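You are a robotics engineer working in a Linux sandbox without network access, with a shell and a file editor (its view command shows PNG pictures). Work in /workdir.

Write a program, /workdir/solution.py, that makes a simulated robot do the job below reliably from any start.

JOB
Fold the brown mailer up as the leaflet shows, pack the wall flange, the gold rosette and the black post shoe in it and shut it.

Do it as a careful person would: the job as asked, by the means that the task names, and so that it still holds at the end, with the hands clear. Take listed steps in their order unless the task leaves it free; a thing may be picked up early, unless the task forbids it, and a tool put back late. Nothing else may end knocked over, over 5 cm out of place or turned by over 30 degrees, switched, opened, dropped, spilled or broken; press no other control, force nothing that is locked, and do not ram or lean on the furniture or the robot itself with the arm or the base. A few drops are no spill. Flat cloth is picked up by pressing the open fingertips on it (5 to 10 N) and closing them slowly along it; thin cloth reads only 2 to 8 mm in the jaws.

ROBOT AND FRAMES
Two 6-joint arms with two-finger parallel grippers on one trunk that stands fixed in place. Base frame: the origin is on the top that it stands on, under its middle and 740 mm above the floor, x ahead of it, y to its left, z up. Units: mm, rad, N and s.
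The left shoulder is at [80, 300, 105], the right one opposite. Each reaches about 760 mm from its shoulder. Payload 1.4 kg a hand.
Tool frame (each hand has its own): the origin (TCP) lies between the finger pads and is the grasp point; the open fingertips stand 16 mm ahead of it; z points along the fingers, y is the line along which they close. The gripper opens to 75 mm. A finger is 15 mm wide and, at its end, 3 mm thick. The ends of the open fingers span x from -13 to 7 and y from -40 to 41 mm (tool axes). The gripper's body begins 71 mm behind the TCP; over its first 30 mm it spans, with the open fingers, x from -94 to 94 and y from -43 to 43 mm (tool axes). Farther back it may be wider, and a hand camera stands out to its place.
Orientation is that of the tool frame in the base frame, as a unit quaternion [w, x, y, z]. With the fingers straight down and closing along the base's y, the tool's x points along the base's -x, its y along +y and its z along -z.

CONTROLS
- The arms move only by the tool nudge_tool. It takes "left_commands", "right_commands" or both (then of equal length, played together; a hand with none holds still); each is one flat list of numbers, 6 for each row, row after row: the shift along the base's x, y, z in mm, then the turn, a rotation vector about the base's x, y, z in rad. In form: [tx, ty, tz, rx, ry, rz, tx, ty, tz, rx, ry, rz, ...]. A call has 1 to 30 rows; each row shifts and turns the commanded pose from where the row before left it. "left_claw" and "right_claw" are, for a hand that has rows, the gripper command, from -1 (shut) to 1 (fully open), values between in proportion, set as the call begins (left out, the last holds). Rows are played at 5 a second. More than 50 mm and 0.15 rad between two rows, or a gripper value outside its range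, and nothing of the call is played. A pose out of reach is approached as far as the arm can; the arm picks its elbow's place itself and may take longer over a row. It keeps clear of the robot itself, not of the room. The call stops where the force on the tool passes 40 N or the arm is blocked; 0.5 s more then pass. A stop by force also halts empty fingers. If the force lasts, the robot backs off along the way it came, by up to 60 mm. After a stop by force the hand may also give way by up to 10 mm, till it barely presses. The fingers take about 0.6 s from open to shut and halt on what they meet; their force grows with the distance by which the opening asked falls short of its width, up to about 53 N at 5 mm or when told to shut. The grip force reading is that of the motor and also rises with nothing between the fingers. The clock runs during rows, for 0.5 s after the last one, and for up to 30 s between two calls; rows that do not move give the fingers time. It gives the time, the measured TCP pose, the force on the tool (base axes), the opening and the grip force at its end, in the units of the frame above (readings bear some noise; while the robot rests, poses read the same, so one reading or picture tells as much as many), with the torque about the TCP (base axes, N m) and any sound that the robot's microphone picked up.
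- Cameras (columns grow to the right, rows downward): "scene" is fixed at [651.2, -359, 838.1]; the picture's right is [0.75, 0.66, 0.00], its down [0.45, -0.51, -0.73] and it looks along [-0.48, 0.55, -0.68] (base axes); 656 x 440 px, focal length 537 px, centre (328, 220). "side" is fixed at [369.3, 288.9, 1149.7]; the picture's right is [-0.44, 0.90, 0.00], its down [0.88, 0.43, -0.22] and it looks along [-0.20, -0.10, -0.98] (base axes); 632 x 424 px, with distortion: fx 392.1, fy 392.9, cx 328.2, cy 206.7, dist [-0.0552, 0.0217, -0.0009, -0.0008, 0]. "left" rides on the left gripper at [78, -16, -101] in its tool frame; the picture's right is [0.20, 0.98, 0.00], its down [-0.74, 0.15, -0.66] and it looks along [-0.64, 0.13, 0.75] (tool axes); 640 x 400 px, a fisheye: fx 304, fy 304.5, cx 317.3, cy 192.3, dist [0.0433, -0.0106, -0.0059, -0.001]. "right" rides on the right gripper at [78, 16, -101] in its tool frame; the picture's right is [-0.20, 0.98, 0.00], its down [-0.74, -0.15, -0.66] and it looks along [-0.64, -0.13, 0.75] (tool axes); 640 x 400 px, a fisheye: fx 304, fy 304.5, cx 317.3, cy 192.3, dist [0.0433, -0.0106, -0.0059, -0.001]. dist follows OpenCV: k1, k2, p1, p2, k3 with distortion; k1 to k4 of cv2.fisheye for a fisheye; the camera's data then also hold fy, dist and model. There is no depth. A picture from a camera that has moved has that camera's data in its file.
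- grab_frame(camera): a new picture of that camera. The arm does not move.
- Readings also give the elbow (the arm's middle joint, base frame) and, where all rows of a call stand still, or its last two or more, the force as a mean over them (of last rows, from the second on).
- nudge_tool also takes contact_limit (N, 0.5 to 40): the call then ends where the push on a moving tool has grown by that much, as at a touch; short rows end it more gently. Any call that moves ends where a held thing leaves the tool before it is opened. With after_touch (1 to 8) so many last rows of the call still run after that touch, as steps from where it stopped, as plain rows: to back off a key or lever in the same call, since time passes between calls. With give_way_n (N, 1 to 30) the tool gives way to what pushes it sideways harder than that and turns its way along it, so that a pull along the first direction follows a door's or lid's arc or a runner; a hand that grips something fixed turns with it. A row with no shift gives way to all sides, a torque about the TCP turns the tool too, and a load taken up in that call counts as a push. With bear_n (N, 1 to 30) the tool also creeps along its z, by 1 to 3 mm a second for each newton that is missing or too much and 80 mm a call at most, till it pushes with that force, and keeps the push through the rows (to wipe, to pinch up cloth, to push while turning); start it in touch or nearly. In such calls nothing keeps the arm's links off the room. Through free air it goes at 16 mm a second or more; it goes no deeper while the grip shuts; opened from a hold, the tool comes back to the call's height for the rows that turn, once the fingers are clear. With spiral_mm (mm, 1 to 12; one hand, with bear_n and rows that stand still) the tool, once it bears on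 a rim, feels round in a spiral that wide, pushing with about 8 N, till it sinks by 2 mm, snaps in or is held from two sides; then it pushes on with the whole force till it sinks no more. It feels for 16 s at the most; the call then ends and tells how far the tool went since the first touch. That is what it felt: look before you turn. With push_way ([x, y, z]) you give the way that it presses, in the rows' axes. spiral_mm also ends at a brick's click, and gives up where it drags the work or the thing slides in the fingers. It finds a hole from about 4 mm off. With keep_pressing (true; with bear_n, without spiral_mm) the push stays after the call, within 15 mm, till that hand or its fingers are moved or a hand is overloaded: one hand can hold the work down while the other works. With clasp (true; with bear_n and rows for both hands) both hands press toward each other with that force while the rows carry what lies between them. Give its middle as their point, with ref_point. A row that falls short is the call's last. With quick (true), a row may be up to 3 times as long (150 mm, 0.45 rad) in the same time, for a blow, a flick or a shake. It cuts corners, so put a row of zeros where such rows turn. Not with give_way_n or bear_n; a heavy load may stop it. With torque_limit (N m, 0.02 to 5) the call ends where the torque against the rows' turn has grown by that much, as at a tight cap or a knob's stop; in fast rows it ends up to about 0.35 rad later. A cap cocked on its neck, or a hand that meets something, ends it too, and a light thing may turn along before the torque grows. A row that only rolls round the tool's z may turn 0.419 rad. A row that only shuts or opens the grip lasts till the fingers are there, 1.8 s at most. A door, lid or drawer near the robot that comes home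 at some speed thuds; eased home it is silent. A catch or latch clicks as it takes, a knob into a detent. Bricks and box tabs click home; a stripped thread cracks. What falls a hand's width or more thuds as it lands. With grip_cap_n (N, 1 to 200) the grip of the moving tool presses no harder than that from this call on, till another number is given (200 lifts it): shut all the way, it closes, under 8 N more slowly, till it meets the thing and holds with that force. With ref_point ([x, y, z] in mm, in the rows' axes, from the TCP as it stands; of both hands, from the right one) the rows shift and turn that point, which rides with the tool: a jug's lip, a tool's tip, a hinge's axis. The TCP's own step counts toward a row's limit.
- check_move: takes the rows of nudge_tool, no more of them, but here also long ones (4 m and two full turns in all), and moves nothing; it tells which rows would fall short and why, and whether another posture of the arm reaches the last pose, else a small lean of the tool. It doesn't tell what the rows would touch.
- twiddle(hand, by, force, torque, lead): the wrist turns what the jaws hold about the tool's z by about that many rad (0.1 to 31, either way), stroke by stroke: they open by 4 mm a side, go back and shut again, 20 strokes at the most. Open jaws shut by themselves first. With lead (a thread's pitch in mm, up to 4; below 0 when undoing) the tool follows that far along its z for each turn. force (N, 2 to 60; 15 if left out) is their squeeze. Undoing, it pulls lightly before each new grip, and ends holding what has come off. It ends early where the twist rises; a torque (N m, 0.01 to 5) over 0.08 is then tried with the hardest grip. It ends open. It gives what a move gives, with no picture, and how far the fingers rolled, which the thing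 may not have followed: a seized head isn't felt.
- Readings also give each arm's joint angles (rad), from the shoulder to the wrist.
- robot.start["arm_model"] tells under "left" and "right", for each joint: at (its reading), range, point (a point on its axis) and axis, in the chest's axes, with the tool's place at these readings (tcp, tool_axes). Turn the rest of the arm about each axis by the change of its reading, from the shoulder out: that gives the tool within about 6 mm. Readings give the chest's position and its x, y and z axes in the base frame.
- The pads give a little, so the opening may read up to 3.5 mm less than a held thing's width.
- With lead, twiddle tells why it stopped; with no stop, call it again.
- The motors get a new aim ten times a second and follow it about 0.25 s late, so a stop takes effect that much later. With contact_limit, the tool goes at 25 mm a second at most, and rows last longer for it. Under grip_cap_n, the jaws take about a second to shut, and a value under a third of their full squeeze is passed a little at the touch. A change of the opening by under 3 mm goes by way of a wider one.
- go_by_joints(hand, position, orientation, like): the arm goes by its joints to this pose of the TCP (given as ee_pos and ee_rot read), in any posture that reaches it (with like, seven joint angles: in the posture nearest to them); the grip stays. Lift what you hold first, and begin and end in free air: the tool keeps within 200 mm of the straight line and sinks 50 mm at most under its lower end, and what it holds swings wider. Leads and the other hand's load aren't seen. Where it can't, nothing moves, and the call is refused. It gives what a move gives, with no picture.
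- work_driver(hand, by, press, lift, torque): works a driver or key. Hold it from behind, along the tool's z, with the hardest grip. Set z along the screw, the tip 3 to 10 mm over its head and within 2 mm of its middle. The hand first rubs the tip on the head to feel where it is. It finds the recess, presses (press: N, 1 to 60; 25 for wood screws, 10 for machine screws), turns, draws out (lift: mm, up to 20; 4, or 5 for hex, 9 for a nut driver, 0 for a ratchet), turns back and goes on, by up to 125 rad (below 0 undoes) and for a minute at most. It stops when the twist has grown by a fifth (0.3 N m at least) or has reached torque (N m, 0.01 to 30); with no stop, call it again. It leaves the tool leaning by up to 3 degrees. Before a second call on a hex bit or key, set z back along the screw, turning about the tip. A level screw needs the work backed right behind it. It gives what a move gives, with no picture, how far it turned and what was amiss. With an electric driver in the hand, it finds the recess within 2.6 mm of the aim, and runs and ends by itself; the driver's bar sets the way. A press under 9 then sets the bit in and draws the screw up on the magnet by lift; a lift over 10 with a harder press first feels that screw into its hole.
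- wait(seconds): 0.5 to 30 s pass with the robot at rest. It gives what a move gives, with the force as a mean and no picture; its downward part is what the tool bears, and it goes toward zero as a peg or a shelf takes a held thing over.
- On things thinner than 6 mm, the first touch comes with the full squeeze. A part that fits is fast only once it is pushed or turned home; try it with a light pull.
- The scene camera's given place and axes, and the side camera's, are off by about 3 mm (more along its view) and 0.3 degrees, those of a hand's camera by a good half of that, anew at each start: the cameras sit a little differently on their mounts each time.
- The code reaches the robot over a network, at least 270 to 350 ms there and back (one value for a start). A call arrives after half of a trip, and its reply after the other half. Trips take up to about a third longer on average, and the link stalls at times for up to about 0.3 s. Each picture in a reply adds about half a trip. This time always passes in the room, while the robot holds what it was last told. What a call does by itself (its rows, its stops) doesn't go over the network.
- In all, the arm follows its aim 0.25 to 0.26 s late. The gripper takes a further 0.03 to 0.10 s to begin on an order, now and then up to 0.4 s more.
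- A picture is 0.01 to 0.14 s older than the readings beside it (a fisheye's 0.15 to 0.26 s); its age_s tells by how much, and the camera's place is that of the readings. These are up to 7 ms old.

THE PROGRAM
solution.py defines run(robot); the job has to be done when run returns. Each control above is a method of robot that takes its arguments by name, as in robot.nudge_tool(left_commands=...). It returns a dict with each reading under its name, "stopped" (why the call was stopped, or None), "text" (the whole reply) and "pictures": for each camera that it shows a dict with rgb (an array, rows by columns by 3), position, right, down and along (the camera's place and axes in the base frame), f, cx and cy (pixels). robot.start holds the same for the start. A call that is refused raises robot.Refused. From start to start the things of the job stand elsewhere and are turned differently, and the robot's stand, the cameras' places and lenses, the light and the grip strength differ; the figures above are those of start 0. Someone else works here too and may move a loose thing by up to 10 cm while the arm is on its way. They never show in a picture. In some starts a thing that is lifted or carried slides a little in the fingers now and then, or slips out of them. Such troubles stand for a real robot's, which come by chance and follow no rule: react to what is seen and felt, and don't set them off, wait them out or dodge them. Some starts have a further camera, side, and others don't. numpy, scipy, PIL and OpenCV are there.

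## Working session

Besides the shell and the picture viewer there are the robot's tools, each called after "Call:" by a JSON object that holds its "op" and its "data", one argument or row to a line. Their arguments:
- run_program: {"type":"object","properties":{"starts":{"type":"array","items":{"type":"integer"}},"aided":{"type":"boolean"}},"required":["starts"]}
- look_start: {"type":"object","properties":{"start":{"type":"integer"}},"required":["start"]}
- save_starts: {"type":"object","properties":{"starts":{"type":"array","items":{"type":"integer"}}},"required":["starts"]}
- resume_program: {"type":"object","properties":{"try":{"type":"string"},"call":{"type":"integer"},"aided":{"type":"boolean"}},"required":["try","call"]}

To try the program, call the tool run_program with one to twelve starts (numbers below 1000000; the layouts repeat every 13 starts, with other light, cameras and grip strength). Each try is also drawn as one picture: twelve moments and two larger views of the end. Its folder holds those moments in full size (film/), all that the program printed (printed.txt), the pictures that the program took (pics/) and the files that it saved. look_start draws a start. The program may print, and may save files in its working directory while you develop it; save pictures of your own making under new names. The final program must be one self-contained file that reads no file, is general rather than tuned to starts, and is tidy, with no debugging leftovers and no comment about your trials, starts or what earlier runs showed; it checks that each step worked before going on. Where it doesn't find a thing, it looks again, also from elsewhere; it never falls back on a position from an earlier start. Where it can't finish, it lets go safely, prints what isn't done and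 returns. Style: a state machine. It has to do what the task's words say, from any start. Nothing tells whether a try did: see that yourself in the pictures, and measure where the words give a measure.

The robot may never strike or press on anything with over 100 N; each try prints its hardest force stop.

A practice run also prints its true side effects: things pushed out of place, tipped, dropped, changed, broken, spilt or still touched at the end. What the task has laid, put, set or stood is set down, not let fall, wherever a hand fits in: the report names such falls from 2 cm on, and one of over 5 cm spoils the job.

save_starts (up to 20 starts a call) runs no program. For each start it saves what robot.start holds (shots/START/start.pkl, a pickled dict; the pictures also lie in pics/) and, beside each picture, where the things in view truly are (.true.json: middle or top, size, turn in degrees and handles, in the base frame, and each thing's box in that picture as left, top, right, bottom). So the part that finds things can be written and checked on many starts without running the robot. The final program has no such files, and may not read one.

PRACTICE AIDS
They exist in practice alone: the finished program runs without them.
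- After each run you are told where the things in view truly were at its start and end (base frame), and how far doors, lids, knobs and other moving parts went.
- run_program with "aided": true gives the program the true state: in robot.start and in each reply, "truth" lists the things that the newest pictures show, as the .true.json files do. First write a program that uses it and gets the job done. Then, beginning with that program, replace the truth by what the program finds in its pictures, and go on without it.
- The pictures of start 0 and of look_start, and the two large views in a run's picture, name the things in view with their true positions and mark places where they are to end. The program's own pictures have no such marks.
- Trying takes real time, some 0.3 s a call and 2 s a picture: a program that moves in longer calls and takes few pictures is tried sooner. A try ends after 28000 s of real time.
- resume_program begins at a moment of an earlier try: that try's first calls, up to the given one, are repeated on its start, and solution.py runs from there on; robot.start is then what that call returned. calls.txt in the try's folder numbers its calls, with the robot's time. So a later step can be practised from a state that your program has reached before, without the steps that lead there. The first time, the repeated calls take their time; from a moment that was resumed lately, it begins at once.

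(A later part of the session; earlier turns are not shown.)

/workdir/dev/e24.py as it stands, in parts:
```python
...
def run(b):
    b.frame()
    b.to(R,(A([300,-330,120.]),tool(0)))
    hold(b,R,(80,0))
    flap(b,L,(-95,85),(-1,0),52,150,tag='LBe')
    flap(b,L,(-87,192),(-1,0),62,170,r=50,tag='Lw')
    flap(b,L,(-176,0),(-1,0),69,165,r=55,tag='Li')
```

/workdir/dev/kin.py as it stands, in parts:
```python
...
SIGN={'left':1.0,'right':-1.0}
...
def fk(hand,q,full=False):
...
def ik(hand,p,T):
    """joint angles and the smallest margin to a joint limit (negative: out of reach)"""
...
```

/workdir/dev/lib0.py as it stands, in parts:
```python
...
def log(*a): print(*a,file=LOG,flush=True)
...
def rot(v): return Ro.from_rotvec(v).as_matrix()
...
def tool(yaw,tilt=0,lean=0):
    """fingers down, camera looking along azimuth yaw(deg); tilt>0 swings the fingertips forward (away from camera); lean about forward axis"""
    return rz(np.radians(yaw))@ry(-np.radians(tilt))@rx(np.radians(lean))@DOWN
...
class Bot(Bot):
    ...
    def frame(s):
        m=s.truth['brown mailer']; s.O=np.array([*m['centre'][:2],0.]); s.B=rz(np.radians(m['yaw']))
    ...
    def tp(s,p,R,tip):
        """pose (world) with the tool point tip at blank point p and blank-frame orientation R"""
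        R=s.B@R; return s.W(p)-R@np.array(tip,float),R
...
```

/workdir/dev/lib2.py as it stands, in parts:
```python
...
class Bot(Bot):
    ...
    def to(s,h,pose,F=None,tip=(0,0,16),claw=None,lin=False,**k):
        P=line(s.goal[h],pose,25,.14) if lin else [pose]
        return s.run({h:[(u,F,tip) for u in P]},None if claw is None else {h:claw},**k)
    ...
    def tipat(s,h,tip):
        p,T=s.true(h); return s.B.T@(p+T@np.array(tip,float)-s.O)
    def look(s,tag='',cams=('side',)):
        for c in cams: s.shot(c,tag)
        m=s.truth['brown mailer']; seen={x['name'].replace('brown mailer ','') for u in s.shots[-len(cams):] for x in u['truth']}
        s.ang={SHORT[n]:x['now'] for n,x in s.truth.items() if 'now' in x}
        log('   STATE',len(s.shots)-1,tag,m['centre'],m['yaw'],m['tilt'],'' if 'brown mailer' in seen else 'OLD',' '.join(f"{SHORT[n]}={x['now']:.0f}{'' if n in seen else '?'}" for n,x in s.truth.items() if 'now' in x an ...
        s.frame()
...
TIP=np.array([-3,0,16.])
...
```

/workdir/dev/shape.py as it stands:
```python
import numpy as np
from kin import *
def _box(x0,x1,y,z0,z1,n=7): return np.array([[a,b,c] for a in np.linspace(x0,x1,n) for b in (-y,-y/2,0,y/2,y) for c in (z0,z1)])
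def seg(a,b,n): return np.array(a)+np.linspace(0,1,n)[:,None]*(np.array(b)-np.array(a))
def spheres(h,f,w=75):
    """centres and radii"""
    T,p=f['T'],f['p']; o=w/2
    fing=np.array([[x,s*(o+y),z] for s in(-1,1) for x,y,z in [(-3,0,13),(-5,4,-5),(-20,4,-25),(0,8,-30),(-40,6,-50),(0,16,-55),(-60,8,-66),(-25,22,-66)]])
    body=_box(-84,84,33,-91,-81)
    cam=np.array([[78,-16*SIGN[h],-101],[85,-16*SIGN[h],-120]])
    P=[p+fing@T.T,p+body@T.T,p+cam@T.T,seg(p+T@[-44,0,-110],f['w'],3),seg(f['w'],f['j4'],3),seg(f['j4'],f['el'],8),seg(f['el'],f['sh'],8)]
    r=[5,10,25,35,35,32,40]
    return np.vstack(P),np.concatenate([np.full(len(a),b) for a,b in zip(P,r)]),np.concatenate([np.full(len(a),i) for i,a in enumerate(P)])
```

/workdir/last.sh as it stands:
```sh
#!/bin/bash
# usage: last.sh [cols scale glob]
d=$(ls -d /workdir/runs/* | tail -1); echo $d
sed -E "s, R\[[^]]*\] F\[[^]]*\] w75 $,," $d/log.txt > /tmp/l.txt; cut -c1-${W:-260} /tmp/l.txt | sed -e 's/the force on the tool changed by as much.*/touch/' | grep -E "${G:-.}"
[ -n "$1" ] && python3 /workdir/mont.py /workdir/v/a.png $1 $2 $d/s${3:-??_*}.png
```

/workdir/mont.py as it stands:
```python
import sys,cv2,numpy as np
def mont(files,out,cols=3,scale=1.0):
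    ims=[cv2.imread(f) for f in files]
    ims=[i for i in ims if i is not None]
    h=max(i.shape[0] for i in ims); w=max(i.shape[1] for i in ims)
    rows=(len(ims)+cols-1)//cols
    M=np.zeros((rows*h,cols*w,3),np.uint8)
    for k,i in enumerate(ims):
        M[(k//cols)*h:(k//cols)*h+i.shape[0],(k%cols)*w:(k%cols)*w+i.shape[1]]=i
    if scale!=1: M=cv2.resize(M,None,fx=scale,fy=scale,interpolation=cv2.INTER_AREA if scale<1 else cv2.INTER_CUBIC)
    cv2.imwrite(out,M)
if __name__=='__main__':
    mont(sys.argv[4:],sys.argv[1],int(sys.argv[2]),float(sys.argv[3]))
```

```bash
cd /workdir/dev; cat > g2.py <<'E'
from lib2 import *
S=pickle.load(open('guardS.pkl','rb'))
def fr(h,Q):
    F=[fk(h,q,True) for q in Q]; return {k:np.array([f[k] for f in F]) for k in F[0]}
B=[s for s in S if s[1] is None]; O=[s for s in S if s[1] is not None and 'other' in s[2]]
FB=fr('left',[s[0] for s in B]); FO=fr('left',[s[0] for s in O]); FR=fr('right',[s[1] for s in O])
def sph(h,F,x,K):
    c=x[:4*K].reshape(K,4).copy(); c[:,1]*=SIGN[h]
    P=F['p'][:,None]+np.einsum('nij,kj->nki',F['T'],c[:,:3]); r=list(c[:,3]); y=x[4*K:4*K+4]
    ex=[F['w'],F['j4']]+[F['j4']+(F['el']-F['j4'])*t for t in (.2,.4,.6,.8,1)]
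    return np.concatenate([P,np.stack(ex,1)],1),np.array(r+[y[0],y[1]]+[y[2]]*5)
def cap(P,r,c,h,R): return (np.hypot(np.hypot(P[...,0]-c[0],P[...,1]-c[1]),np.maximum(0,P[...,2]-h))-r-R).min(-1)
def parts(x,K):
    P,r=sph('left',FB,x,K); o=x[4*K+4:]
    a=np.stack([cap(P,r,(o[0],0),1e4,o[1]),cap(P,r,(o[2],0),o[3],o[4]),cap(P[:,:K+1],r[:K+1],(o[5],300),o[6],o[7]),cap(P[:,:K+1],r[:K+1],(o[8],300),o[9],o[10])],1)
    P,r=sph('left',FO,x,K); Q,s=sph('right',FR,x,K)
    d=(np.linalg.norm(P[:,:,None]-Q[:,None],axis=-1)-r[:,None]-s[None]).reshape(len(P),-1).min(1)
    return a,d
rng=np.random.default_rng(0)
for K,init in ((3,[[0,0,-5,45],[-44,0,-75,80],[80,-16,-105,45]]),(5,[[0,0,-5,45],[-70,0,-65,60],[-15,0,-65,60],[80,-16,-105,45],[-44,0,-130,60]]),(8,[[0,35,0,35],[0,-35,0,35],[-70,35,-60,50],[-70,-35,-60,50],[-10,35,-60,50],[-10,-35,-60,50],[80,-16,-105,45],[-44,0,-130,60]])):
    x0=np.r_[np.ravel(init),55,55,50,0, 0,20,0,60,45,60,100,45,60,30,55]
    def res(x):
        a,d=parts(x,K); return np.r_[a.min(1),d,(x-x0)*.15]
    best=min((least_squares(res,x0+rng.normal(0,6,len(x0)),loss='soft_l1',f_scale=3,max_nfev=60) for _ in range(3)),key=lambda u:u.cost); x=best.x
    a,d=parts(x,K); print(K,best.cost); print(x[:4*K].reshape(K,4).round(),x[4*K:4*K+3].round(),x[4*K+4:].round())
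    for i in range(4):
        m=a.argmin(1)==i
        if m.any(): print(' obst',i,m.sum(),np.percentile(a[m,i],[1,10,50,90,99]))
    print(' arms',np.percentile(d,[1,10,50,90,99]))
E
time python3 g2.py
```

```text
3 27898.00136818651
[[-13. -28.   5.  11.]
 [-27.  18. -62.  38.]
 [100. -20. -83.  -4.]] [72. 73.  8.] [-89.  49. -23.  56.  75.  53.  86.  89.  60.  30.  55.]
 obst 0 101 [-45.1 -27.7   0.   26.3  40.1]
 obst 1 155 [-47.7 -18.2  -0.4  22.   35.8]
 obst 2 290 [-37.4 -15.5  -0.1  18.   30.5]
 arms [-26.8 -13.9   0.1  23.   41.3]
5 24174.457641362198
[[  -4.  -39.  -18.   19.]
 [ -83.  -39.  -41.   12.]
 [  -8.   45.  -33.   16.]
 [  95.  -18.  -86.    5.]
 [-118.    7. -129.    4.]] [68. 71.  3.] [-67.  31. -22.  55.  68.  51.  96.  78.  60.  30.  55.]
 obst 0 97 [-46.9 -27.7  -0.3  21.5  27.9]
 obst 1 160 [-37.8 -14.2  -0.5  19.1  29.1]
 obst 2 289 [-28.2 -13.4  -0.4  15.1  32.8]
 arms [-28.2 -13.2  -0.5  20.9  38.7]
8 19058.798261801265
[[  22.   43.   16.   -4.]
 [   3.  -47.   -0.   15.]
 [ -74.   49.  -62.   26.]
 [-102.  -38.  -75.   18.]
 [  -0.   55.  -40.   15.]
 [  -9.  -60.  -71.   11.]
 [  81.  -18.  -98.   24.]
 [ -71.  -81. -140.    6.]] [41. 72.  7.] [-44.  14. -15.  73.  47.  68. 115.  50. -30.   2. 148.]
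 obst 0 111 [-49.2 -22.4   0.2  15.5  24.4]
 obst 1 139 [-18.6 -10.3  -0.2  14.8  22.1]
 obst 2 197 [-18.5  -9.9  -0.1   8.4  20.7]
 obst 3 99 [-39.1 -18.5   0.4  12.4  24.7]
 arms [-25.1 -12.6  -0.1  15.1  30.7]
real	1m1.786s
user	1m30.314s
sys	0m9.630s
```

```bash
cd /workdir/dev; cat > g3.py <<'E'
from lib2 import *
S=pickle.load(open('guardS.pkl','rb'))
def fr(h,Q):
    F=[fk(h,q,True) for q in Q]; return {k:np.array([f[k] for f in F]) for k in F[0]}
B=[s for s in S if s[1] is None]; O=[s for s in S if s[1] is not None and 'other' in s[2]]
FB=fr('left',[s[0] for s in B]); FO=fr('left',[s[0] for s in O]); FR=fr('right',[s[1] for s in O])
G={'tip':[[-3,s*39,14] for s in(1,-1)],'fmid':[[x,s*y,-20] for s in(1,-1) for x,y in((-42,42),(5,52))],'fbase':[[x,s*y,-52] for s in(1,-1) for x,y in((-95,42),(-45,68),(5,68))],
 'plate':[[x,y,-75] for x in(-95,-44,8) for y in(-44,0,44)],'motor':[[-44,0,z] for z in(-100,-130,-160)],'cam':[[88,-16,-106]],'stalk':[[40,-8,-115]]}
names=list(G)+['w','j4','fore']
def pts(h,F):
    o={}
    for k,c in G.items():
        c=np.array(c,float); c[:,1]*=SIGN[h]; o[k]=F['p'][:,None]+np.einsum('nij,kj->nki',F['T'],c)
    o['w']=F['w'][:,None]; o['j4']=F['j4'][:,None]; o['fore']=np.stack([F['j4']+(F['el']-F['j4'])*t for t in (.2,.4,.6,.8,1)],1)
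    return o
PB=pts('left',FB); PO=pts('left',FO); PR=pts('right',FR)
DO=np.array([[np.linalg.norm(PO[a][:,:,None]-PR[b][:,None],axis=-1).reshape(len(O),-1).min(1) for b in names] for a in names])
def cyl(P,c,h,R):
    a=np.hypot(P[...,0]-c[0],P[...,1]-c[1])-R; b=P[...,2]-h
    return (np.hypot(np.maximum(a,0),np.maximum(b,0))+np.minimum(np.maximum(a,b),0)).min(-1)
def parts(x):
    r=x[:10]; o=x[10:]
    a=np.stack([np.min([cyl(PB[k],c,h,R)-r[i] for i,k in enumerate(names[:n])],0) for c,h,R,n in (((o[0],0),1e4,o[1],10),((o[2],0),o[3],o[4],10),((o[5],300),o[6],o[7],8),((o[8],300),o[9],o[10],8))],1)
    return a,(DO-r[:,None,None]-r[None,:,None]).min((0,1))-o[11]
rng=np.random.default_rng(0)
x0=np.r_[[10,10,10,10,38,30,15,45,45,40], 0,35,0,70,60,60,130,55,60,30,100,10]
def res(x):
    a,d=parts(x); return np.r_[a.min(1),d,(x-x0)*.3]
best=min((least_squares(res,x0+rng.normal(0,6,len(x0)),loss='soft_l1',f_scale=3,max_nfev=60) for _ in range(6)),key=lambda u:u.cost); x=best.x
a,d=parts(x); print(best.cost,dict(zip(names,x.round())),x[10:].round())
for i in range(4):
    m=a.argmin(1)==i
    if m.any(): print(' obst',i,m.sum(),np.percentile(a[m,i],[1,10,50,90,99]))
print(' arms',np.percentile(d,[1,10,50,90,99]))
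e=a.min(1)
for i in np.argsort(-e)[:12]: print(e[i].round(),a[i].argmin(),FB['p'][i],FB['T'][i][:,2]*10,FB['T'][i][:,0]*10,FB['w'][i])
for i in np.argsort(-d)[:10]: print(d[i].round(),FO['p'][i],FO['T'][i][:,2]*10,FO['T'][i][:,0]*10,FR['p'][i],FR['T'][i][:,0]*10)
E
time python3 g3.py
```

```text
19148.69768395843 {'tip': np.float64(-3.0), 'fmid': np.float64(-5.0), 'fbase': np.float64(-3.0), 'plate': np.float64(-5.0), 'motor': np.float64(-20.0), 'cam': np.float64(8.0), 'stalk': np.float64(-12.0), 'w': np.float64(29.0), 'j4': np.float64(27.0), 'fore': np.float64(11.0)} [ -4.  16.   4.  79.  52.  58. 155.  66. -86.  74. 207.  26.]
 obst 0 140 [-28.3 -16.6   0.4   9.7  20.2]
 obst 1 97 [-16.4 -10.5   0.1   8.2  19.8]
 obst 2 209 [-16.8  -7.7  -0.4  13.8  33.4]
 obst 3 100 [-20.7  -8.9  -0.4  13.5  27.5]
 arms [-16.2  -9.9  -0.3  27.   48. ]
42.0 1 [140.8 103.1 137.5] [ 7.2 -2.3 -6.5] [5.2 8.1 2.9] [ -2.2 105.4 233. ]
36.0 2 [161.9 327.2  79.8] [-0.5 -4.5 -8.9] [-9.2 -3.1  2.1] [211.6 415.9 218.6]
35.0 2 [180.6 319.8  89.5] [-0.2  3.2 -9.5] [-9.2  3.6  1.5] [225.1 250.9 240.7]
34.0 2 [171.9 274.6  97.4] [ 0.2 -2.1 -9.8] [-9.6  2.8 -0.8] [210.5 296.8 263.6]
33.0 3 [163.9 105.8 131.1] [ 8.3 -1.4 -5.3] [5.2 5.3 6.7] [  2.3 105.4 190.3]
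27.0 3 [178.8 104.7  91.9] [ 7.4 -0.5 -6.7] [6.4 3.3 6.9] [ 27.1  98.4 172.7]
26.0 2 [194.  383.8  18.4] [-3.   8.  -5.3] [-6.3  2.5  7.3] [271.4 240.5  74. ]
26.0 3 [120.5 357.7 117.1] [ 0.  -1.9 -9.8] [-7.6 -6.4  1.2] [153.1 417.7 275. ]
24.0 2 [172.2 345.3 123.7] [ 5.  -3.7 -7.8] [-4.5 -8.8  1.4] [108.8 446.4 247.6]
24.0 2 [217.8 205.3  73.5] [ 1.4 -3.1 -9.4] [ 2.3 -9.1  3.4] [184.  297.2 214.9]
22.0 2 [147.5 254.  110.9] [-2.9 -4.3 -8.5] [-9.5  0.3  3.1] [237.4 324.7 239.3]
22.0 0 [141.5  29.3  66.9] [ 2.9 -3.7 -8.8] [ 6.7  7.4 -0.9] [ 64.1  58.5 217.7]
67.0 [340.3 156.8  94.5] [ 5.4  2.7 -8. ] [-8.2  3.7 -4.3] [ 252.1 -102.2   72.4] [-6.7 -7.5  0.2]
56.0 [387.1 110.3  71.8] [ 5.8  2.5 -7.8] [-8.1  0.6 -5.8] [ 252.1 -102.2   72.4] [-6.7 -7.5  0.2]
54.0 [209.6 112.4  98.5] [-0.7  1.7 -9.8] [ 9.5  3.1 -0.1] [ 251.5 -102.7   68.5] [-8.4 -0.6 -5.4]
49.0 [269.9 143.9  37.1] [ 2.   2.8 -9.4] [-0.3  9.6  2.8] [ 251.5 -102.7   68.5] [-8.4 -0.6 -5.4]
48.0 [161.7  66.1  50.3] [ 1.1  2.6 -9.6] [-9.9 -0.2 -1.2] [ 280.2 -100.2   72.2] [-9.   4.4  0.2]
48.0 [169.2 114.6  23.5] [ 4.3  3.9 -8.1] [1.1 8.7 4.8] [ 251.5 -102.7   68.5] [-8.4 -0.6 -5.4]
48.0 [295.2 117.7  84.5] [ 6.6  1.2 -7.4] [-6.5  5.8 -4.9] [ 251.5 -102.7   68.5] [-8.4 -0.6 -5.4]
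48.0 [184.8 118.5  64.5] [ 5.9  4.6 -6.6] [1.4 7.5 6.4] [ 251.5 -102.7   68.5] [-8.4 -0.6 -5.4]
48.0 [332.2  79.4  98.8] [-1.8 -2.6 -9.5] [-3.9 -8.6  3.1] [245.6 -62.7  71.3] [-10.    0.3  -0.5]
47.0 [164.1  95.4  54.8] [ 2.5  3.8 -8.9] [-9.5  2.7 -1.5] [ 280.2 -100.2   72.2] [-9.   4.4  0.2]
real	0m12.864s
user	0m25.328s
sys	0m0.036s
```

```bash
cd /workdir/dev; cat > g4.py <<'E'
exec(open('g3.py').read().split("G={")[0])
def segd(P,a,b):
    d=b-a; t=np.clip(((P-a[:,None])*d[:,None]).sum(-1)/(d*d).sum(-1)[:,None],0,1); return np.linalg.norm(P-a[:,None]-t[...,None]*d[:,None],axis=-1)
def cyl(P,c,h,R):
    a=np.hypot(P[...,0]-c[0],P[...,1]-c[1])-R; b=P[...,2]-h
    return (np.hypot(np.maximum(a,0),np.maximum(b,0))+np.minimum(np.maximum(a,b),0))
def sph(h,F,x,K):
    c=x[:4*K].reshape(K,4).copy(); c[:,1]*=SIGN[h]
    P=F['p'][:,None]+np.einsum('nij,kj->nki',F['T'],c[:,:3]); r=list(c[:,3]); y=x[4*K:4*K+4]
    ex=[F['w'],F['j4']]+[F['j4']+(F['el']-F['j4'])*t for t in (.2,.4,.6,.8,1)]
    return np.concatenate([P,np.stack(ex,1)],1),np.array(r+[y[0],y[1]]+[y[2]]*5)
def parts(x,K):
    P,r=sph('left',FB,x,K); o=x[4*K+3:]
    a=np.stack([(cyl(P,(0,0),1e4,o[0])-r).min(1),(cyl(P,(0,0),o[1],o[2])-r).min(1),(cyl(P,(o[3],300),o[4],o[5])-r)[:,:K+1].min(1),(segd(P,FB['sh'],FB['el'])-r-o[6])[:,:K+1].min(1)],1)
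    P,r=sph('left',FO,x,K); Q,s=sph('right',FR,x,K)
    return a,(np.linalg.norm(P[:,:,None]-Q[:,None],axis=-1)-r[:,None]-s[None]).reshape(len(P),-1).min(1)-o[7]
rng=np.random.default_rng(0)
init=[[0,s*40,10,15] for s in(1,-1)]+[[x,s*y,z,r] for s in(1,-1) for x,y,z,r in((-85,45,-60,20),(0,60,-55,20),(-45,60,-55,20))]+[[88,-16,-106,30],[88,-16,-80,30],[-44,0,-120,40],[60,0,-130,30]]; K=len(init)
x0=np.r_[np.ravel(init),45,45,35, 20,80,50,60,130,55,35,10]
def res(x):
    a,d=parts(x,K); return np.r_[a.min(1),d,(x-x0)*.15]
best=min((least_squares(res,x0+rng.normal(0,8,len(x0)),loss='soft_l1',f_scale=3,max_nfev=50) for _ in range(4)),key=lambda u:u.cost); x=best.x
a,d=parts(x,K); print(K,best.cost); print(x[:4*K].reshape(K,4).round(),x[4*K:4*K+3].round(),x[4*K+3:].round())
for i in range(4):
    m=a.argmin(1)==i
    if m.any(): print(' obst',i,m.sum(),np.percentile(a[m,i],[1,10,50,90,99]))
print(' arms',np.percentile(d,[1,10,50,90,99]))
E
time python3 g4.py
```

```text
12 14920.661292848585
[[  25.   41.    6.   -6.]
 [   1.  -49.    4.    2.]
 [-119.   41.  -93.    4.]
 [  -3.   74.  -70.    3.]
 [ -71.   70.  -61.    3.]
 [-131.  -29.  -78.    2.]
 [   7.  -68.  -67.   -0.]
 [ -74.  -83.  -77.    1.]
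 [  99.  -19. -130.    3.]
 [  73.  -26.  -75.    1.]
 [ -88.  -16. -120.   -5.]
 [  32.  -16. -148.    0.]] [ 9. -1.  1.] [ 20.  85.  48.  30. 137.  84.  45.  28.]
 obst 0 155 [-17.5 -11.1   0.1  10.5  21.1]
 obst 1 101 [-27.5 -10.3  -0.2  11.3  25.7]
 obst 2 143 [-21.8 -11.7  -0.   12.8  24.5]
 obst 3 147 [-8.4 -5.4  0.1  7.  12.1]
 arms [-20.8 -11.9  -0.2  14.6  30.6]
real	1m18.257s
user	1m22.197s
sys	0m13.026s
```

```bash
cd /workdir; cat > dev/guard.py <<'E'
import numpy as np
from kin import *
HP=np.array([[10,42,10],[0,-48,8],[-120,42,-90],[-3,75,-70],[-72,72,-61],[-131,-30,-78],[7,-68,-67],[-74,-83,-77],[100,-19,-130],[75,-26,-75],[-85,-16,-120],[32,-16,-148],[-44,0,-30.]])
def cloud(h,q):
    f=fk(h,q,True); return np.vstack([f['p']+(HP*[1,SIGN[h],1])@f['T'].T,f['w'],[f['j4']+(f['el']-f['j4'])*t for t in (0,.2,.4,.6,.8,1)]]),f
def cyl(P,c,h,R):
    a=np.hypot(P[:,0]-c[0],P[:,1]-c[1])-R; b=P[:,2]-h
    return (np.hypot(np.maximum(a,0),np.maximum(b,0))+np.minimum(np.maximum(a,b),0)).min()
def body(h,q):
    P,f=cloud(h,q); H=P[:len(HP)+1]; d=f['el']-f['sh']; t=np.clip((H-f['sh'])@d/(d@d),0,1)
    return min(cyl(P,(0,0),1e4,24),cyl(P,(0,0),85,50),cyl(H,(30,300*SIGN[h]),137,86),np.linalg.norm(H-f['sh']-t[:,None]*d,axis=1).min()-47)
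def arms(ql,qr): return np.linalg.norm(cloud('left',ql)[0][:,None]-cloud('right',qr)[0],axis=-1).min()-32
E
cat >> dev/lib2.py <<'E'
import guard
A=np.array
def score(b,h,P):
    o=R if h==L else L; qo=b.q(o); m=[]
    for u in P:
        q,g=ik(h,*(u[0] if len(u)==3 else u))
        if q is None: return A([-99,0,0.])
        m.append([np.degrees(g),guard.body(h,q),guard.arms(*((q,qo) if h==L else (qo,q)))])
    return np.min(m,0)
def best(b,h,opts):
    m=[score(b,h,o) for o in opts]; i=int(np.argmax([min(u[0]*3,u[1],u[2]) for u in m])); log('   opts',h,len(opts),i,m[i].round()); return opts[i]
E
sed -e '/^def best/,+1d' dev/e24.py | sed -e 's/hold(b,R,(80,0))/hold(b,R,(70,90))/' > solution.py; head -8 solution.py
```

```text
import sys; sys.path.insert(0,'/workdir/dev')
from lib2 import *
A=np.array
def hold(b,h,p,F=12,yaws=(0,90,180,270)):
    o=best(b,h,[[b.tp([*p,60],tool(y),TIP),b.tp([*p,3],tool(y),TIP)] for y in yaws])
    b.to(h,o[0],claw=0.2); b.to(h,o[1],lin=True); b.to(h,o[1],F=[0,0,-F]); log('   hold',b.tipat(h,TIP))
def flap(b,h,hinge,out,Ln,end,N=4,r=37,tag=''):
    e=A([*out,0.]); z=A([0,0,1.]); H=A([*hinge,1.5]); opts=[]
```

Call:
{"op": "run_program", "data": {
  "starts": [12],
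  "aided": true
}}

```text
start 12: the program ran to its end; ended at 19 s after 13 calls; force stops 0; side effects: fittings box back is still touched; picture: runs/026_start12/film.png
truly, at the start (base frame, mm): brown mailer middle [132.0, -75.0, 2.0], turned -97.0 degrees; wall flange middle [171.0, -455.0, 24.0], turned -122.0 degrees; brown mailer inside top [136.0, -76.0, 3.0], turned -97.0 degrees; gold rosette middle [243.0, -500.0, 24.0], turned -122.0 degrees; black post shoe middle [315.0, -545.0, 23.0], turned -122.0 degrees; order board middle [243.0, -500.0, 8.0], turned -122.0 degrees; brown mailer left lid wing middle [326.0, 16.0, 2.0], turned to 0.0 degrees (shut 90.0, open 0.0); brown mailer left inner wall middle [157.0, 134.0, 2.0], turned to 0.0 degrees (shut 90.0, open 0.0); brown mailer left back ear middle [236.0, 33.0, 2.0], turned to 0.0 degrees (shut 90.0, open 0.0); brown mailer left wall top middle [152.0, 96.0, 2.0], turned to 0.0 degrees (shut 90.0, open 0.0); brown mailer left outer wall middle [148.0, 58.0, 2.0], turned to -0.0 degrees (shut 90.0, open 0.0); brown mailer right inner wall middle [108.0, -285.0, 2.0], turned to 0.0 degrees (shut 90.0, open 0.0); brown mailer right wall top middle [112.0, -247.0, 2.0], turned to 0.0 degrees (shut 90.0, open 0.0); brown mailer lid middle [314.0, -97.0, 2.0], turned to -0.0 degrees (shut 90.0, open 0.0); brown mailer tuck flap middle [400.0, -107.0, 2.0], turned to -0.0 degrees (shut 90.0, open 0.0); leaflet middle [540.0, -106.0, 133.0], turned -89.0 degrees
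truly, at the end (base frame, mm): brown mailer middle [132.0, -76.0, 2.0], turned -97.0 degrees; wall flange middle [171.0, -455.0, 24.0], turned -122.0 degrees; brown mailer inside top [136.0, -76.0, 3.0], turned -97.0 degrees; gold rosette middle [243.0, -500.0, 24.0], turned -122.0 degrees; black post shoe middle [315.0, -545.0, 23.0], turned -122.0 degrees; brown mailer right back ear middle [208.0, -206.0, 2.0], turned to 0.1 degrees (shut 90.0, open 0.0); brown mailer back wall middle [224.0, -86.0, 2.0], turned to 0.0 degrees (shut 90.0, open 0.0); brown mailer left back ear middle [236.0, 33.0, 2.0], turned to 0.0 degrees (shut 90.0, open 0.0); brown mailer right lid wing middle [300.0, -210.0, 2.0], turned to 0.0 degrees (shut 90.0, open 0.0); brown mailer right outer wall middle [117.0, -209.0, 2.0], turned to 0.0 degrees (shut 90.0, open 0.0); brown mailer lid middle [314.0, -97.0, 2.0], turned to 0.0 degrees (shut 90.0, open 0.0); brown mailer left lid wing middle [326.0, 16.0, 2.0], turned to 0.0 degrees (shut 90.0, open 0.0); brown mailer left outer wall middle [148.0, 57.0, 2.0], turned to -0.0 degrees (shut 90.0, open 0.0); brown mailer right wall top middle [112.0, -247.0, 2.0], turned to -0.0 degrees (shut 90.0, open 0.0); brown mailer left wall top middle [153.0, 96.0, 2.0], turned to -0.0 degrees (shut 90.0, open 0.0); brown mailer right inner wall middle [108.0, -285.0, 2.0], turned to -0.0 degrees (shut 90.0, open 0.0)
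truly, parts that move: brown mailer left lid wing turns from 90 (shut) to 0 (open) degrees: 0 at the start, 0 to 0 on the way, 0 at the end; brown mailer left inner wall turns from 90 (shut) to 0 (open) degrees: 0 at the start, 0 to 0 on the way, -0 at the end; brown mailer left back ear turns from 90 (shut) to 0 (open) degrees: 0 at the start, 0 to 1.4 on the way, 0 at the end; brown mailer left wall top turns from 90 (shut) to 0 (open) degrees: 0 at the start, 0 to 0 on the way, -0 at the end; brown mailer left outer wall turns from 90 (shut) to 0 (open) degrees: -0 at the start, -0 to -0 on the way, -0 at the end; brown mailer right inner wall turns from 90 (shut) to 0 (open) degrees: 0 at the start, 0 to 0 on the way, -0 at the end; brown mailer right wall top turns from 90 (shut) to 0 (open) degrees: 0 at the start, 0 to 0 on the way, -0 at the end; brown mailer lid turns from 90 (shut) to 0 (open) degrees: -0 at the start, -0 to -0 on the way, 0 at the end
```

```bash
cd /workdir; ./last.sh 4 0.6
```

```text
/workdir/runs/026_start12
1/1
   opts right 4 1 [ 23.  94. 295.]
2/2 R[ 208.2 -153.    79.9] F[1 1 1] w45 
3/3 R[ 207.6 -154.1   23.4] F[1 0 0] w45 
4/4 R[ 208.9 -156.1   19.3] F[-2  1 10] w45 
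   hold [69.7 89.5  0.5]
   opts left 2 0 [ 18.  98. -19.]
5/5 L[230.   30.6  65.4] F[-1  0 -2] w75 
6/6 L[229.7  29.7  21.2] F[0 0 3] w75 
      err left [-0.5  0.7 -1.5] [0.1 0.1 0.1]
7/7 L[228.9  19.4  24.2] F[2 0 1] w75 
      err left [3.1 1.3 0.5] [ 0.1 -1.2 -0. ]
   STATE 0 LBeedge [132.0, -76.0, 2.0] -97.0 0  LBe=1
8/9 L[227.6   4.7  47.8] F[-1  3 -1] w75 
      err left [13.2  2.2 -1.1] [ 0.5 -2.6 -0. ]
   STATE 1 LBe27 [132.0, -76.0, 2.0] -97.0 0  
9/11 L[224.1 -25.7  65.6] F[-1  2  0] w75 {'left hand out of reach, approached as far as the arm can': 'row 6 (row 6: the arm would meet the other arm; short by 7.0 mm and 0.0 rad)'}
STOP short [31, 24]
   STATE 3 stop [132.0, -76.0, 2.0] -97.0 0  
```

```bash
cd /workdir; python3 - <<'E'
import cv2,numpy as np
a=[cv2.imread(f'runs/026_start12/{n}.png') for n in ('s00_left_LBeedge','s01_left_LBe27')]
cv2.imwrite('v/a.png',np.hstack([cv2.resize(i[60:300,160:500],None,fx=2.5,fy=2.5,interpolation=cv2.INTER_CUBIC) for i in a]))
E
cat runs/020_start1/solution.py; cut -c1-200 runs/020_start1/log.txt | head -30
```

```text
import sys; sys.path.insert(0,'/workdir/dev')
from lib2 import *
@guarded
def run(b):
    b.frame(); h=L
    T0=tool(180); X=-40
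    def pose(phi,z=3,y=-57,w=75,F=None):
        t=np.array([-3,-w/2,16.])
        return b.tp([X,y,z],RX(-phi)@T0,t),F,t
    log(worst(h,[pose(a) for a in (0,25,50)]))
    b.run({h:[pose(-2.6,40)]}); b.run({h:[pose(-2.6,12)]}); b.err(h)
    b.run({h:[pose(-2.6,3,F=[0,0,-20])]},step=6); b.err(h)
    b.grip(h,66,3,grip_cap_n=25); log(b.w(h))
    b.grip(h,0,3,grip_cap_n=5); w=b.w(h); y=b.tipat(h,[-3,-w/2,16])[1]; log(w,y)
    b.run({h:[pose(a,3,y,w,[0,0,-18]) for a in np.arange(4,51,7.5)]}); b.err(h)
    b.look('held')
    b.run({h:[pose(49,4,y,w,[0,0,-8])]}); b.grip(h,75,grip_cap_n=200); b.up(h,[0,0,40]); b.look('free')
    def g(phi,r=60,F=None,dz=0,tilt=0):
        A=RX(-(phi-90)); return b.tp(np.array([X,-56.5,1.5+dz])+A@[0,0,r],A@tool(180,tilt),TIP),F,(0,0,16)
    a=np.radians(b.ang['F']); ye=-56.5-70.5*np.cos(a)-1.5; ze=70.5*np.sin(a)
    T=RX(10)@T0; e=np.array([-3,37.5,16])
    b.run({h:[b.tp([X,ye-8,50],T,e)]}); b.run({h:[b.tp([X,ye-6,4],T,e)]},step=15); b.err(h); b.grip(h,40); b.shot(h,'astride'); b.look('astride')
    p0=b.tipat(h,TIP)
    b.run({h:line(b.goal[h],g(80,48)[0],n=6)},{h:-1},grip_cap_n=30); b.err(h); b.look('grip'); b.shot(h,'grip')
    b.grip(h,40,grip_cap_n=200); b.look('free'); b.run({h:[g(80,35)]}); b.grip(h,0,3)
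    last=80
    for a in (90,105,120,135):
        b.run({h:[g(x,35,[0,0,-4]) for x in np.linspace(last,a,5)]}); b.err(h); b.look(f'held{a}',('scene',))
        last=a-25; b.run({h:[g(x,35) for x in np.linspace(a,last,4)]}); b.grip(h,40); b.look('free',('scene',)); b.grip(h,0,3)
    b.run({h:[g(x,35) for x in np.linspace(last,75,8)]}); b.look('back',('scene',));b.run({h:[g(90,35)]}); b.grip(h,60); b.look('free',('scene',))
[ 34.   22.4 135.1  58.8]
1/1 L[223.2  40.3  56.1] F[ 1 -1  0] w75 
2/2 L[222.7  39.2  31.5] F[-1 -1  1] w75 
      err left [ 0.2 -0.3  2.6] [-0.4  0.2  0.2]
3/3 L[224.3  39.7  16.8] F[-2  1 19] w75 
      err left [ 1.1 -1.9 -3. ] [-0.8 -0.7 -0.2]
4/4 L[223.4  40.2  17. ] F[-1 -2 17] w67 
67.0
5/5 L[223.4  40.2  17. ] F[ 0 -1 18] w67 
66.9 -62.001032372675866
6/6 L[190.2  43.6  38.2] F[-2 -1 21] w67 
      err left [-1.6  5.1 -1.5] [ 1.9  0.8 -0.2]
   STATE 0 held [145.0, 98.0, 2.0] 81.0 0  F=50
7/8 L[192.3  44.8  40.5] F[-4  0 11] w67 
8/9 L[193.6  44.3  42.1] F[ 0 -1  8] w74 
9/10 L[197.8  46.4  82. ] F[-1  0 -3] w74 
   STATE 1 free [145.0, 98.0, 2.0] 81.0 0  F=22
10/12 L[226.4  38.9  75.2] F[-1  2 -1] w74 
11/13 L[224.6  39.9  31.7] F[0 0 1] w74 
      err left [0.4 0.1 3.1] [-0.3  0.  -0. ]
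12/14 L[224.6  40.3  30.6] F[ 1 -1  0] w40 
   STATE 3 astride [139.0, 100.0, 2.0] 81.0 0  F=22
13/17 L[192.8  44.5  66.1] F[1 0 0] w5 
      err left [-0.7 -2.5 -0.7] [-0.7 -0.1 -0.7]
   STATE 4 grip [103.0, 104.0, 3.0] 81.0 2  F=41 B=2
14/20 L[193.   44.1  66.6] F[0 0 1] w40 
   STATE 6 free [103.0, 104.0, 2.0] 81.0 0  F=23
15/22 L[151.7  49.   54.1] F[ 0 -3  0] w40 
16/23 L[151.2  49.5  54. ] F[ 0 -2  1] w0 
17/24 L[139.3  52.5  48.2] F[1 0 1] w0 
```

View /workdir/v/a.png

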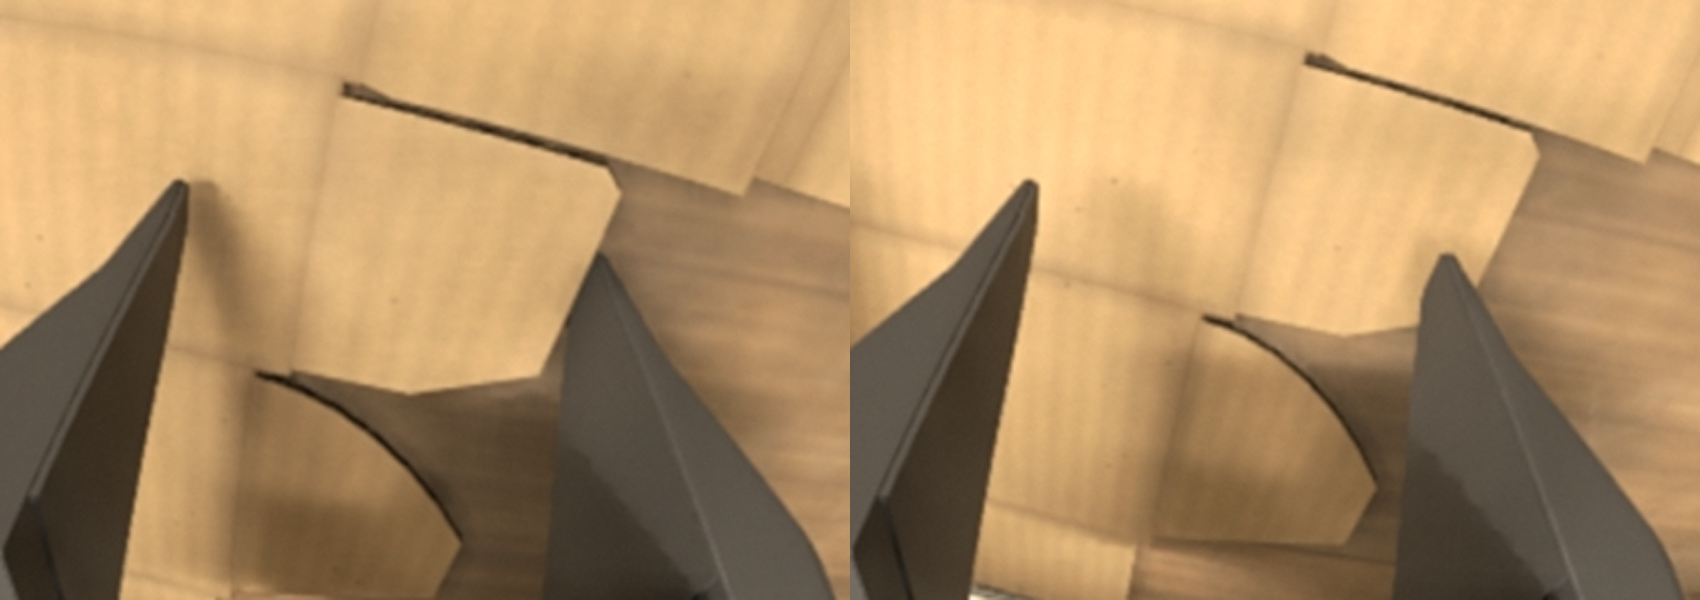

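```bash
cd /workdir; cat > solution.py <<'E'
import sys; sys.path.insert(0,'/workdir/dev')
from lib2 import *
def hold(b,h,p,F=20,yaws=(0,90,180,270)):
    o=best(b,h,[[b.tp([*p,60],tool(y),TIP),b.tp([*p,3],tool(y),TIP)] for y in yaws])
    b.to(h,o[0],claw=0.2); b.to(h,o[1],lin=True); b.to(h,o[1],F=[0,0,-F]); log('   hold',b.tipat(h,TIP))
def test(b,h,hinge,out,Ln,N,lean,name):
    e=A([*out,0.]); z=A([0,0,1.]); H=A([*hinge,1.5]); opts=[]
    for s in (1,-1):
        yaw=np.degrees(np.arctan2(e[1],e[0]))-90*s; ax=np.cross(z,e)
        T=rot(ax*np.radians(lean))@tool(yaw); tip=A([-3,37.5*s,16])
        def g(x,zz,fe=0,fz=0): return b.tp(H+e*x+z*zz,T,tip),b.B@(e*fe+z*fz),tip
        P=[g(Ln+7,20),g(Ln+7,2),g(Ln+7,-1.5,0,-5),g(Ln-1,-1.5,-2,-5),g(Ln-1,-1.5,-N,-5)]
        for a in np.radians([0,3,6,12,20]):
            c,n=np.cos(a),np.sin(a); k=N; P.append(g(Ln*c+1.5*n-1,Ln*n-1.5*c,-k*c-n,-k*n+c))
        P.append(g(Ln+12,25)); opts.append(P)
    P=best(b,h,opts); tip=P[0][2]
    b.run({h:P[:1]},{h:1}); b.run({h:P[1:3]}); t0=b.tipat(h,tip); b.run({h:P[3:5]}); out=[t0,b.tipat(h,tip)]; an=[]
    for u in P[5:-1]:
        b.run({h:[u]}); b.look('',(h,)); out.append(b.tipat(h,tip)); an.append(b.ang[name])
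        if out[-1][2]>6 and an[-1]<1: break
    b.run({h:P[-1:]}); b.look('',(h,)); log('RES',name,N,lean,[(round(float((u-H)@e),1),round(float(u[2]),1)) for u in out],an,b.ang[name])
    if b.ang[name]>1:
        for u in ([Ln-8,30],[Ln-8,0],[Ln-8,30]): b.run({h:[(b.tp(H+e*u[0]+z*u[1],b.B.T@P[0][0][1],tip),[0,0,-6*(u[1]==0)],tip)]})
        b.look('',(h,))
@guarded
def run(b):
    b.frame()
    b.to(R,(A([300,-330,120.]),tool(0)))
    hold(b,R,(110,60))
    for N,lean in ((4,5),(8,5),(4,15),(4,30),(8,20)):
        test(b,L,(-176,0),(-1,0),69,N,lean,'Li')
    for N,lean in ((4,5),(8,5),(4,20)):
        test(b,L,(-95,85),(-1,0),52,N,lean,'LBe')
E
```

```text
(no output)
```

Call:
{"op": "run_program", "data": {
  "starts": [12],
  "aided": true
}}

```text
start 12: the program ran to its end; ended at 119 s after 120 calls; force stops 1, the hardest at 40 N; side effects: none; picture: runs/027_start12/film.png
truly, at the start (base frame, mm): brown mailer middle [132.0, -75.0, 2.0], turned -97.0 degrees; wall flange middle [171.0, -455.0, 24.0], turned -122.0 degrees; brown mailer inside top [136.0, -76.0, 3.0], turned -97.0 degrees; gold rosette middle [243.0, -500.0, 24.0], turned -122.0 degrees; black post shoe middle [315.0, -545.0, 23.0], turned -122.0 degrees; order board middle [243.0, -500.0, 8.0], turned -122.0 degrees; brown mailer left lid wing middle [326.0, 16.0, 2.0], turned to 0.0 degrees (shut 90.0, open 0.0); brown mailer left inner wall middle [157.0, 134.0, 2.0], turned to 0.0 degrees (shut 90.0, open 0.0); brown mailer left back ear middle [236.0, 33.0, 2.0], turned to 0.0 degrees (shut 90.0, open 0.0); brown mailer left wall top middle [152.0, 96.0, 2.0], turned to 0.0 degrees (shut 90.0, open 0.0); brown mailer left outer wall middle [148.0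, 58.0, 2.0], turned to -0.0 degrees (shut 90.0, open 0.0); brown mailer right inner wall middle [108.0, -285.0, 2.0], turned to 0.0 degrees (shut 90.0, open 0.0); brown mailer right wall top middle [112.0, -247.0, 2.0], turned to 0.0 degrees (shut 90.0, open 0.0); brown mailer lid middle [314.0, -97.0, 2.0], turned to -0.0 degrees (shut 90.0, open 0.0); brown mailer tuck flap middle [400.0, -107.0, 2.0], turned to -0.0 degrees (shut 90.0, open 0.0); leaflet middle [540.0, -106.0, 133.0], turned -89.0 degrees
truly, at the end (base frame, mm): brown mailer middle [131.0, -92.0, 2.0], turned -99.0 degrees; wall flange middle [171.0, -455.0, 24.0], turned -122.0 degrees; brown mailer inside top [135.0, -93.0, 3.0], turned -99.0 degrees; gold rosette middle [243.0, -500.0, 24.0], turned -122.0 degrees; black post shoe middle [315.0, -545.0, 23.0], turned -122.0 degrees; brown mailer right back ear middle [202.0, -225.0, 2.0], turned to 0.0 degrees (shut 90.0, open 0.0); brown mailer left back ear middle [239.0, 12.0, 2.0], turned to 1.9 degrees (shut 90.0, open 0.0); brown mailer right outer wall middle [111.0, -225.0, 2.0], turned to 0.0 degrees (shut 90.0, open 0.0); brown mailer right wall top middle [105.0, -263.0, 2.0], turned to 0.0 degrees (shut 90.0, open 0.0); brown mailer left outer wall middle [152.0, 40.0, 2.0], turned to 0.0 degrees (shut 90.0, open 0.0); brown mailer back wall middle [222.0, -106.0, 2.0], turned to 0.0 degrees (shut 90.0, open 0.0); brown mailer left lid wing middle [328.0, -8.0, 2.0], turned to 0.0 degrees (shut 90.0, open 0.0); brown mailer left wall top middle [157.0, 78.0, 2.0], turned to 0.9 degrees (shut 90.0, open 0.0); brown mailer right lid wing middle [294.0, -232.0, 2.0], turned to 0.0 degrees (shut 90.0, open 0.0); brown mailer right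 inner wall middle [99.0, -301.0, 2.0], turned to -0.0 degrees (shut 90.0, open 0.0); brown mailer left inner wall middle [163.0, 116.0, 3.0], turned to 1.0 degrees (shut 90.0, open 0.0)
truly, parts that move: brown mailer left lid wing turns from 90 (shut) to 0 (open) degrees: 0 at the start, 0 to 0 on the way, 0 at the end; brown mailer left inner wall turns from 90 (shut) to 0 (open) degrees: 0 at the start, 0 to 8 on the way, 1 at the end; brown mailer left back ear turns from 90 (shut) to 0 (open) degrees: 0 at the start, 0 to 17.1 on the way, 1.9 at the end; brown mailer left wall top turns from 90 (shut) to 0 (open) degrees: 0 at the start, 0 to 8.1 on the way, 0.9 at the end; brown mailer left outer wall turns from 90 (shut) to 0 (open) degrees: -0 at the start, -0 to 4.3 on the way, 0 at the end; brown mailer right inner wall turns from 90 (shut) to 0 (open) degrees: 0 at the start, 0 to 0 on the way, -0 at the end; brown mailer right wall top turns from 90 (shut) to 0 (open) degrees: 0 at the start, 0 to 0 on the way, 0 at the end; brown mailer lid turns from 90 (shut) to 0 (open) degrees: -0 at the start, -0 to -0 on the way, -0 at the end
```

```bash
cd /workdir; G='RES|opts|STOP|reach|stopped' ./last.sh
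```

```text
/workdir/runs/027_start12
   opts right 4 1 [ 21.  49. 340.]
   opts left 2 0 [ 33.  66. 135.]
RES Li 4 5 [(76.8, -0.6), (67.8, -0.4), (66.1, 1.1), (66.2, 3.1), (66.0, 6.3)] [-0.0, 0.0, 0.5] 0.6
   opts left 2 0 [ 33.  66. 135.]
RES Li 8 5 [(77.2, -0.8), (64.9, -0.5), (65.8, 0.5), (65.7, 2.3), (65.6, 5.2), (64.7, 11.7), (62.8, 20.4)] [0.6, 0.6, 0.8, 3.2, 8.0] 0.4
   opts left 2 0 [ 32.  51. 155.]
RES Li 4 15 [(77.6, -0.7), (67.1, 0.1), (66.7, 0.3), (66.6, 2.7), (66.8, 5.9), (66.0, 13.2), (65.2, 21.1)] [0.4, 0.4, 0.4, 2.2, 4.2] 0.6
   opts left 2 0 [ 25.  20. 189.]
RES Li 4 30 [(80.2, -0.5), (67.6, 0.2), (67.2, 0.6), (67.3, 3.8), (67.1, 6.8)] [0.2, 0.2, 0.7] 0.7
   opts left 2 0 [ 29.  40. 168.]
RES Li 8 20 [(79.3, -0.4), (65.2, 0.2), (65.7, 1.3), (65.8, 3.2), (65.8, 6.0)] [0.7, 0.7, 0.9] 1.0
   opts left 2 0 [ 33. 100.  35.]
RES LBe 4 5 [(59.2, -1.6), (53.3, -1.3), (48.8, 0.3), (48.7, 2.0), (48.8, 3.6), (48.3, 6.6), (33.6, 16.6)] [0.9, 2.5, 4.1, 7.9, -0.0] -0.0
   opts left 2 0 [ 33. 100.  35.]
RES LBe 8 5 [(59.4, -1.5), (47.4, -1.4), (47.4, 0.8), (47.3, 2.9), (47.2, 4.5), (46.7, 8.0), (46.6, 14.3)] [1.8, 4.1, 5.9, 9.8, 17.1] 1.9
63/99 L[228.5  13.6  24.7] F[1 2 1] w75 {'stopped': 'stopped in row 1 (left hand): the force on the tool passed its limit at 40 N (the readings are from after the stop); the commanded pose is now the measured one'}
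   opts left 2 0 [ 43. 111.  68.]
RES LBe 4 20 [(63.6, -1.5), (44.6, -0.8), (51.7, 5.0), (50.2, 6.7), (49.5, 9.5), (47.5, 15.1), (47.0, 19.7)] [4.6, 4.6, 4.6, 4.6, 4.6] 4.6
```

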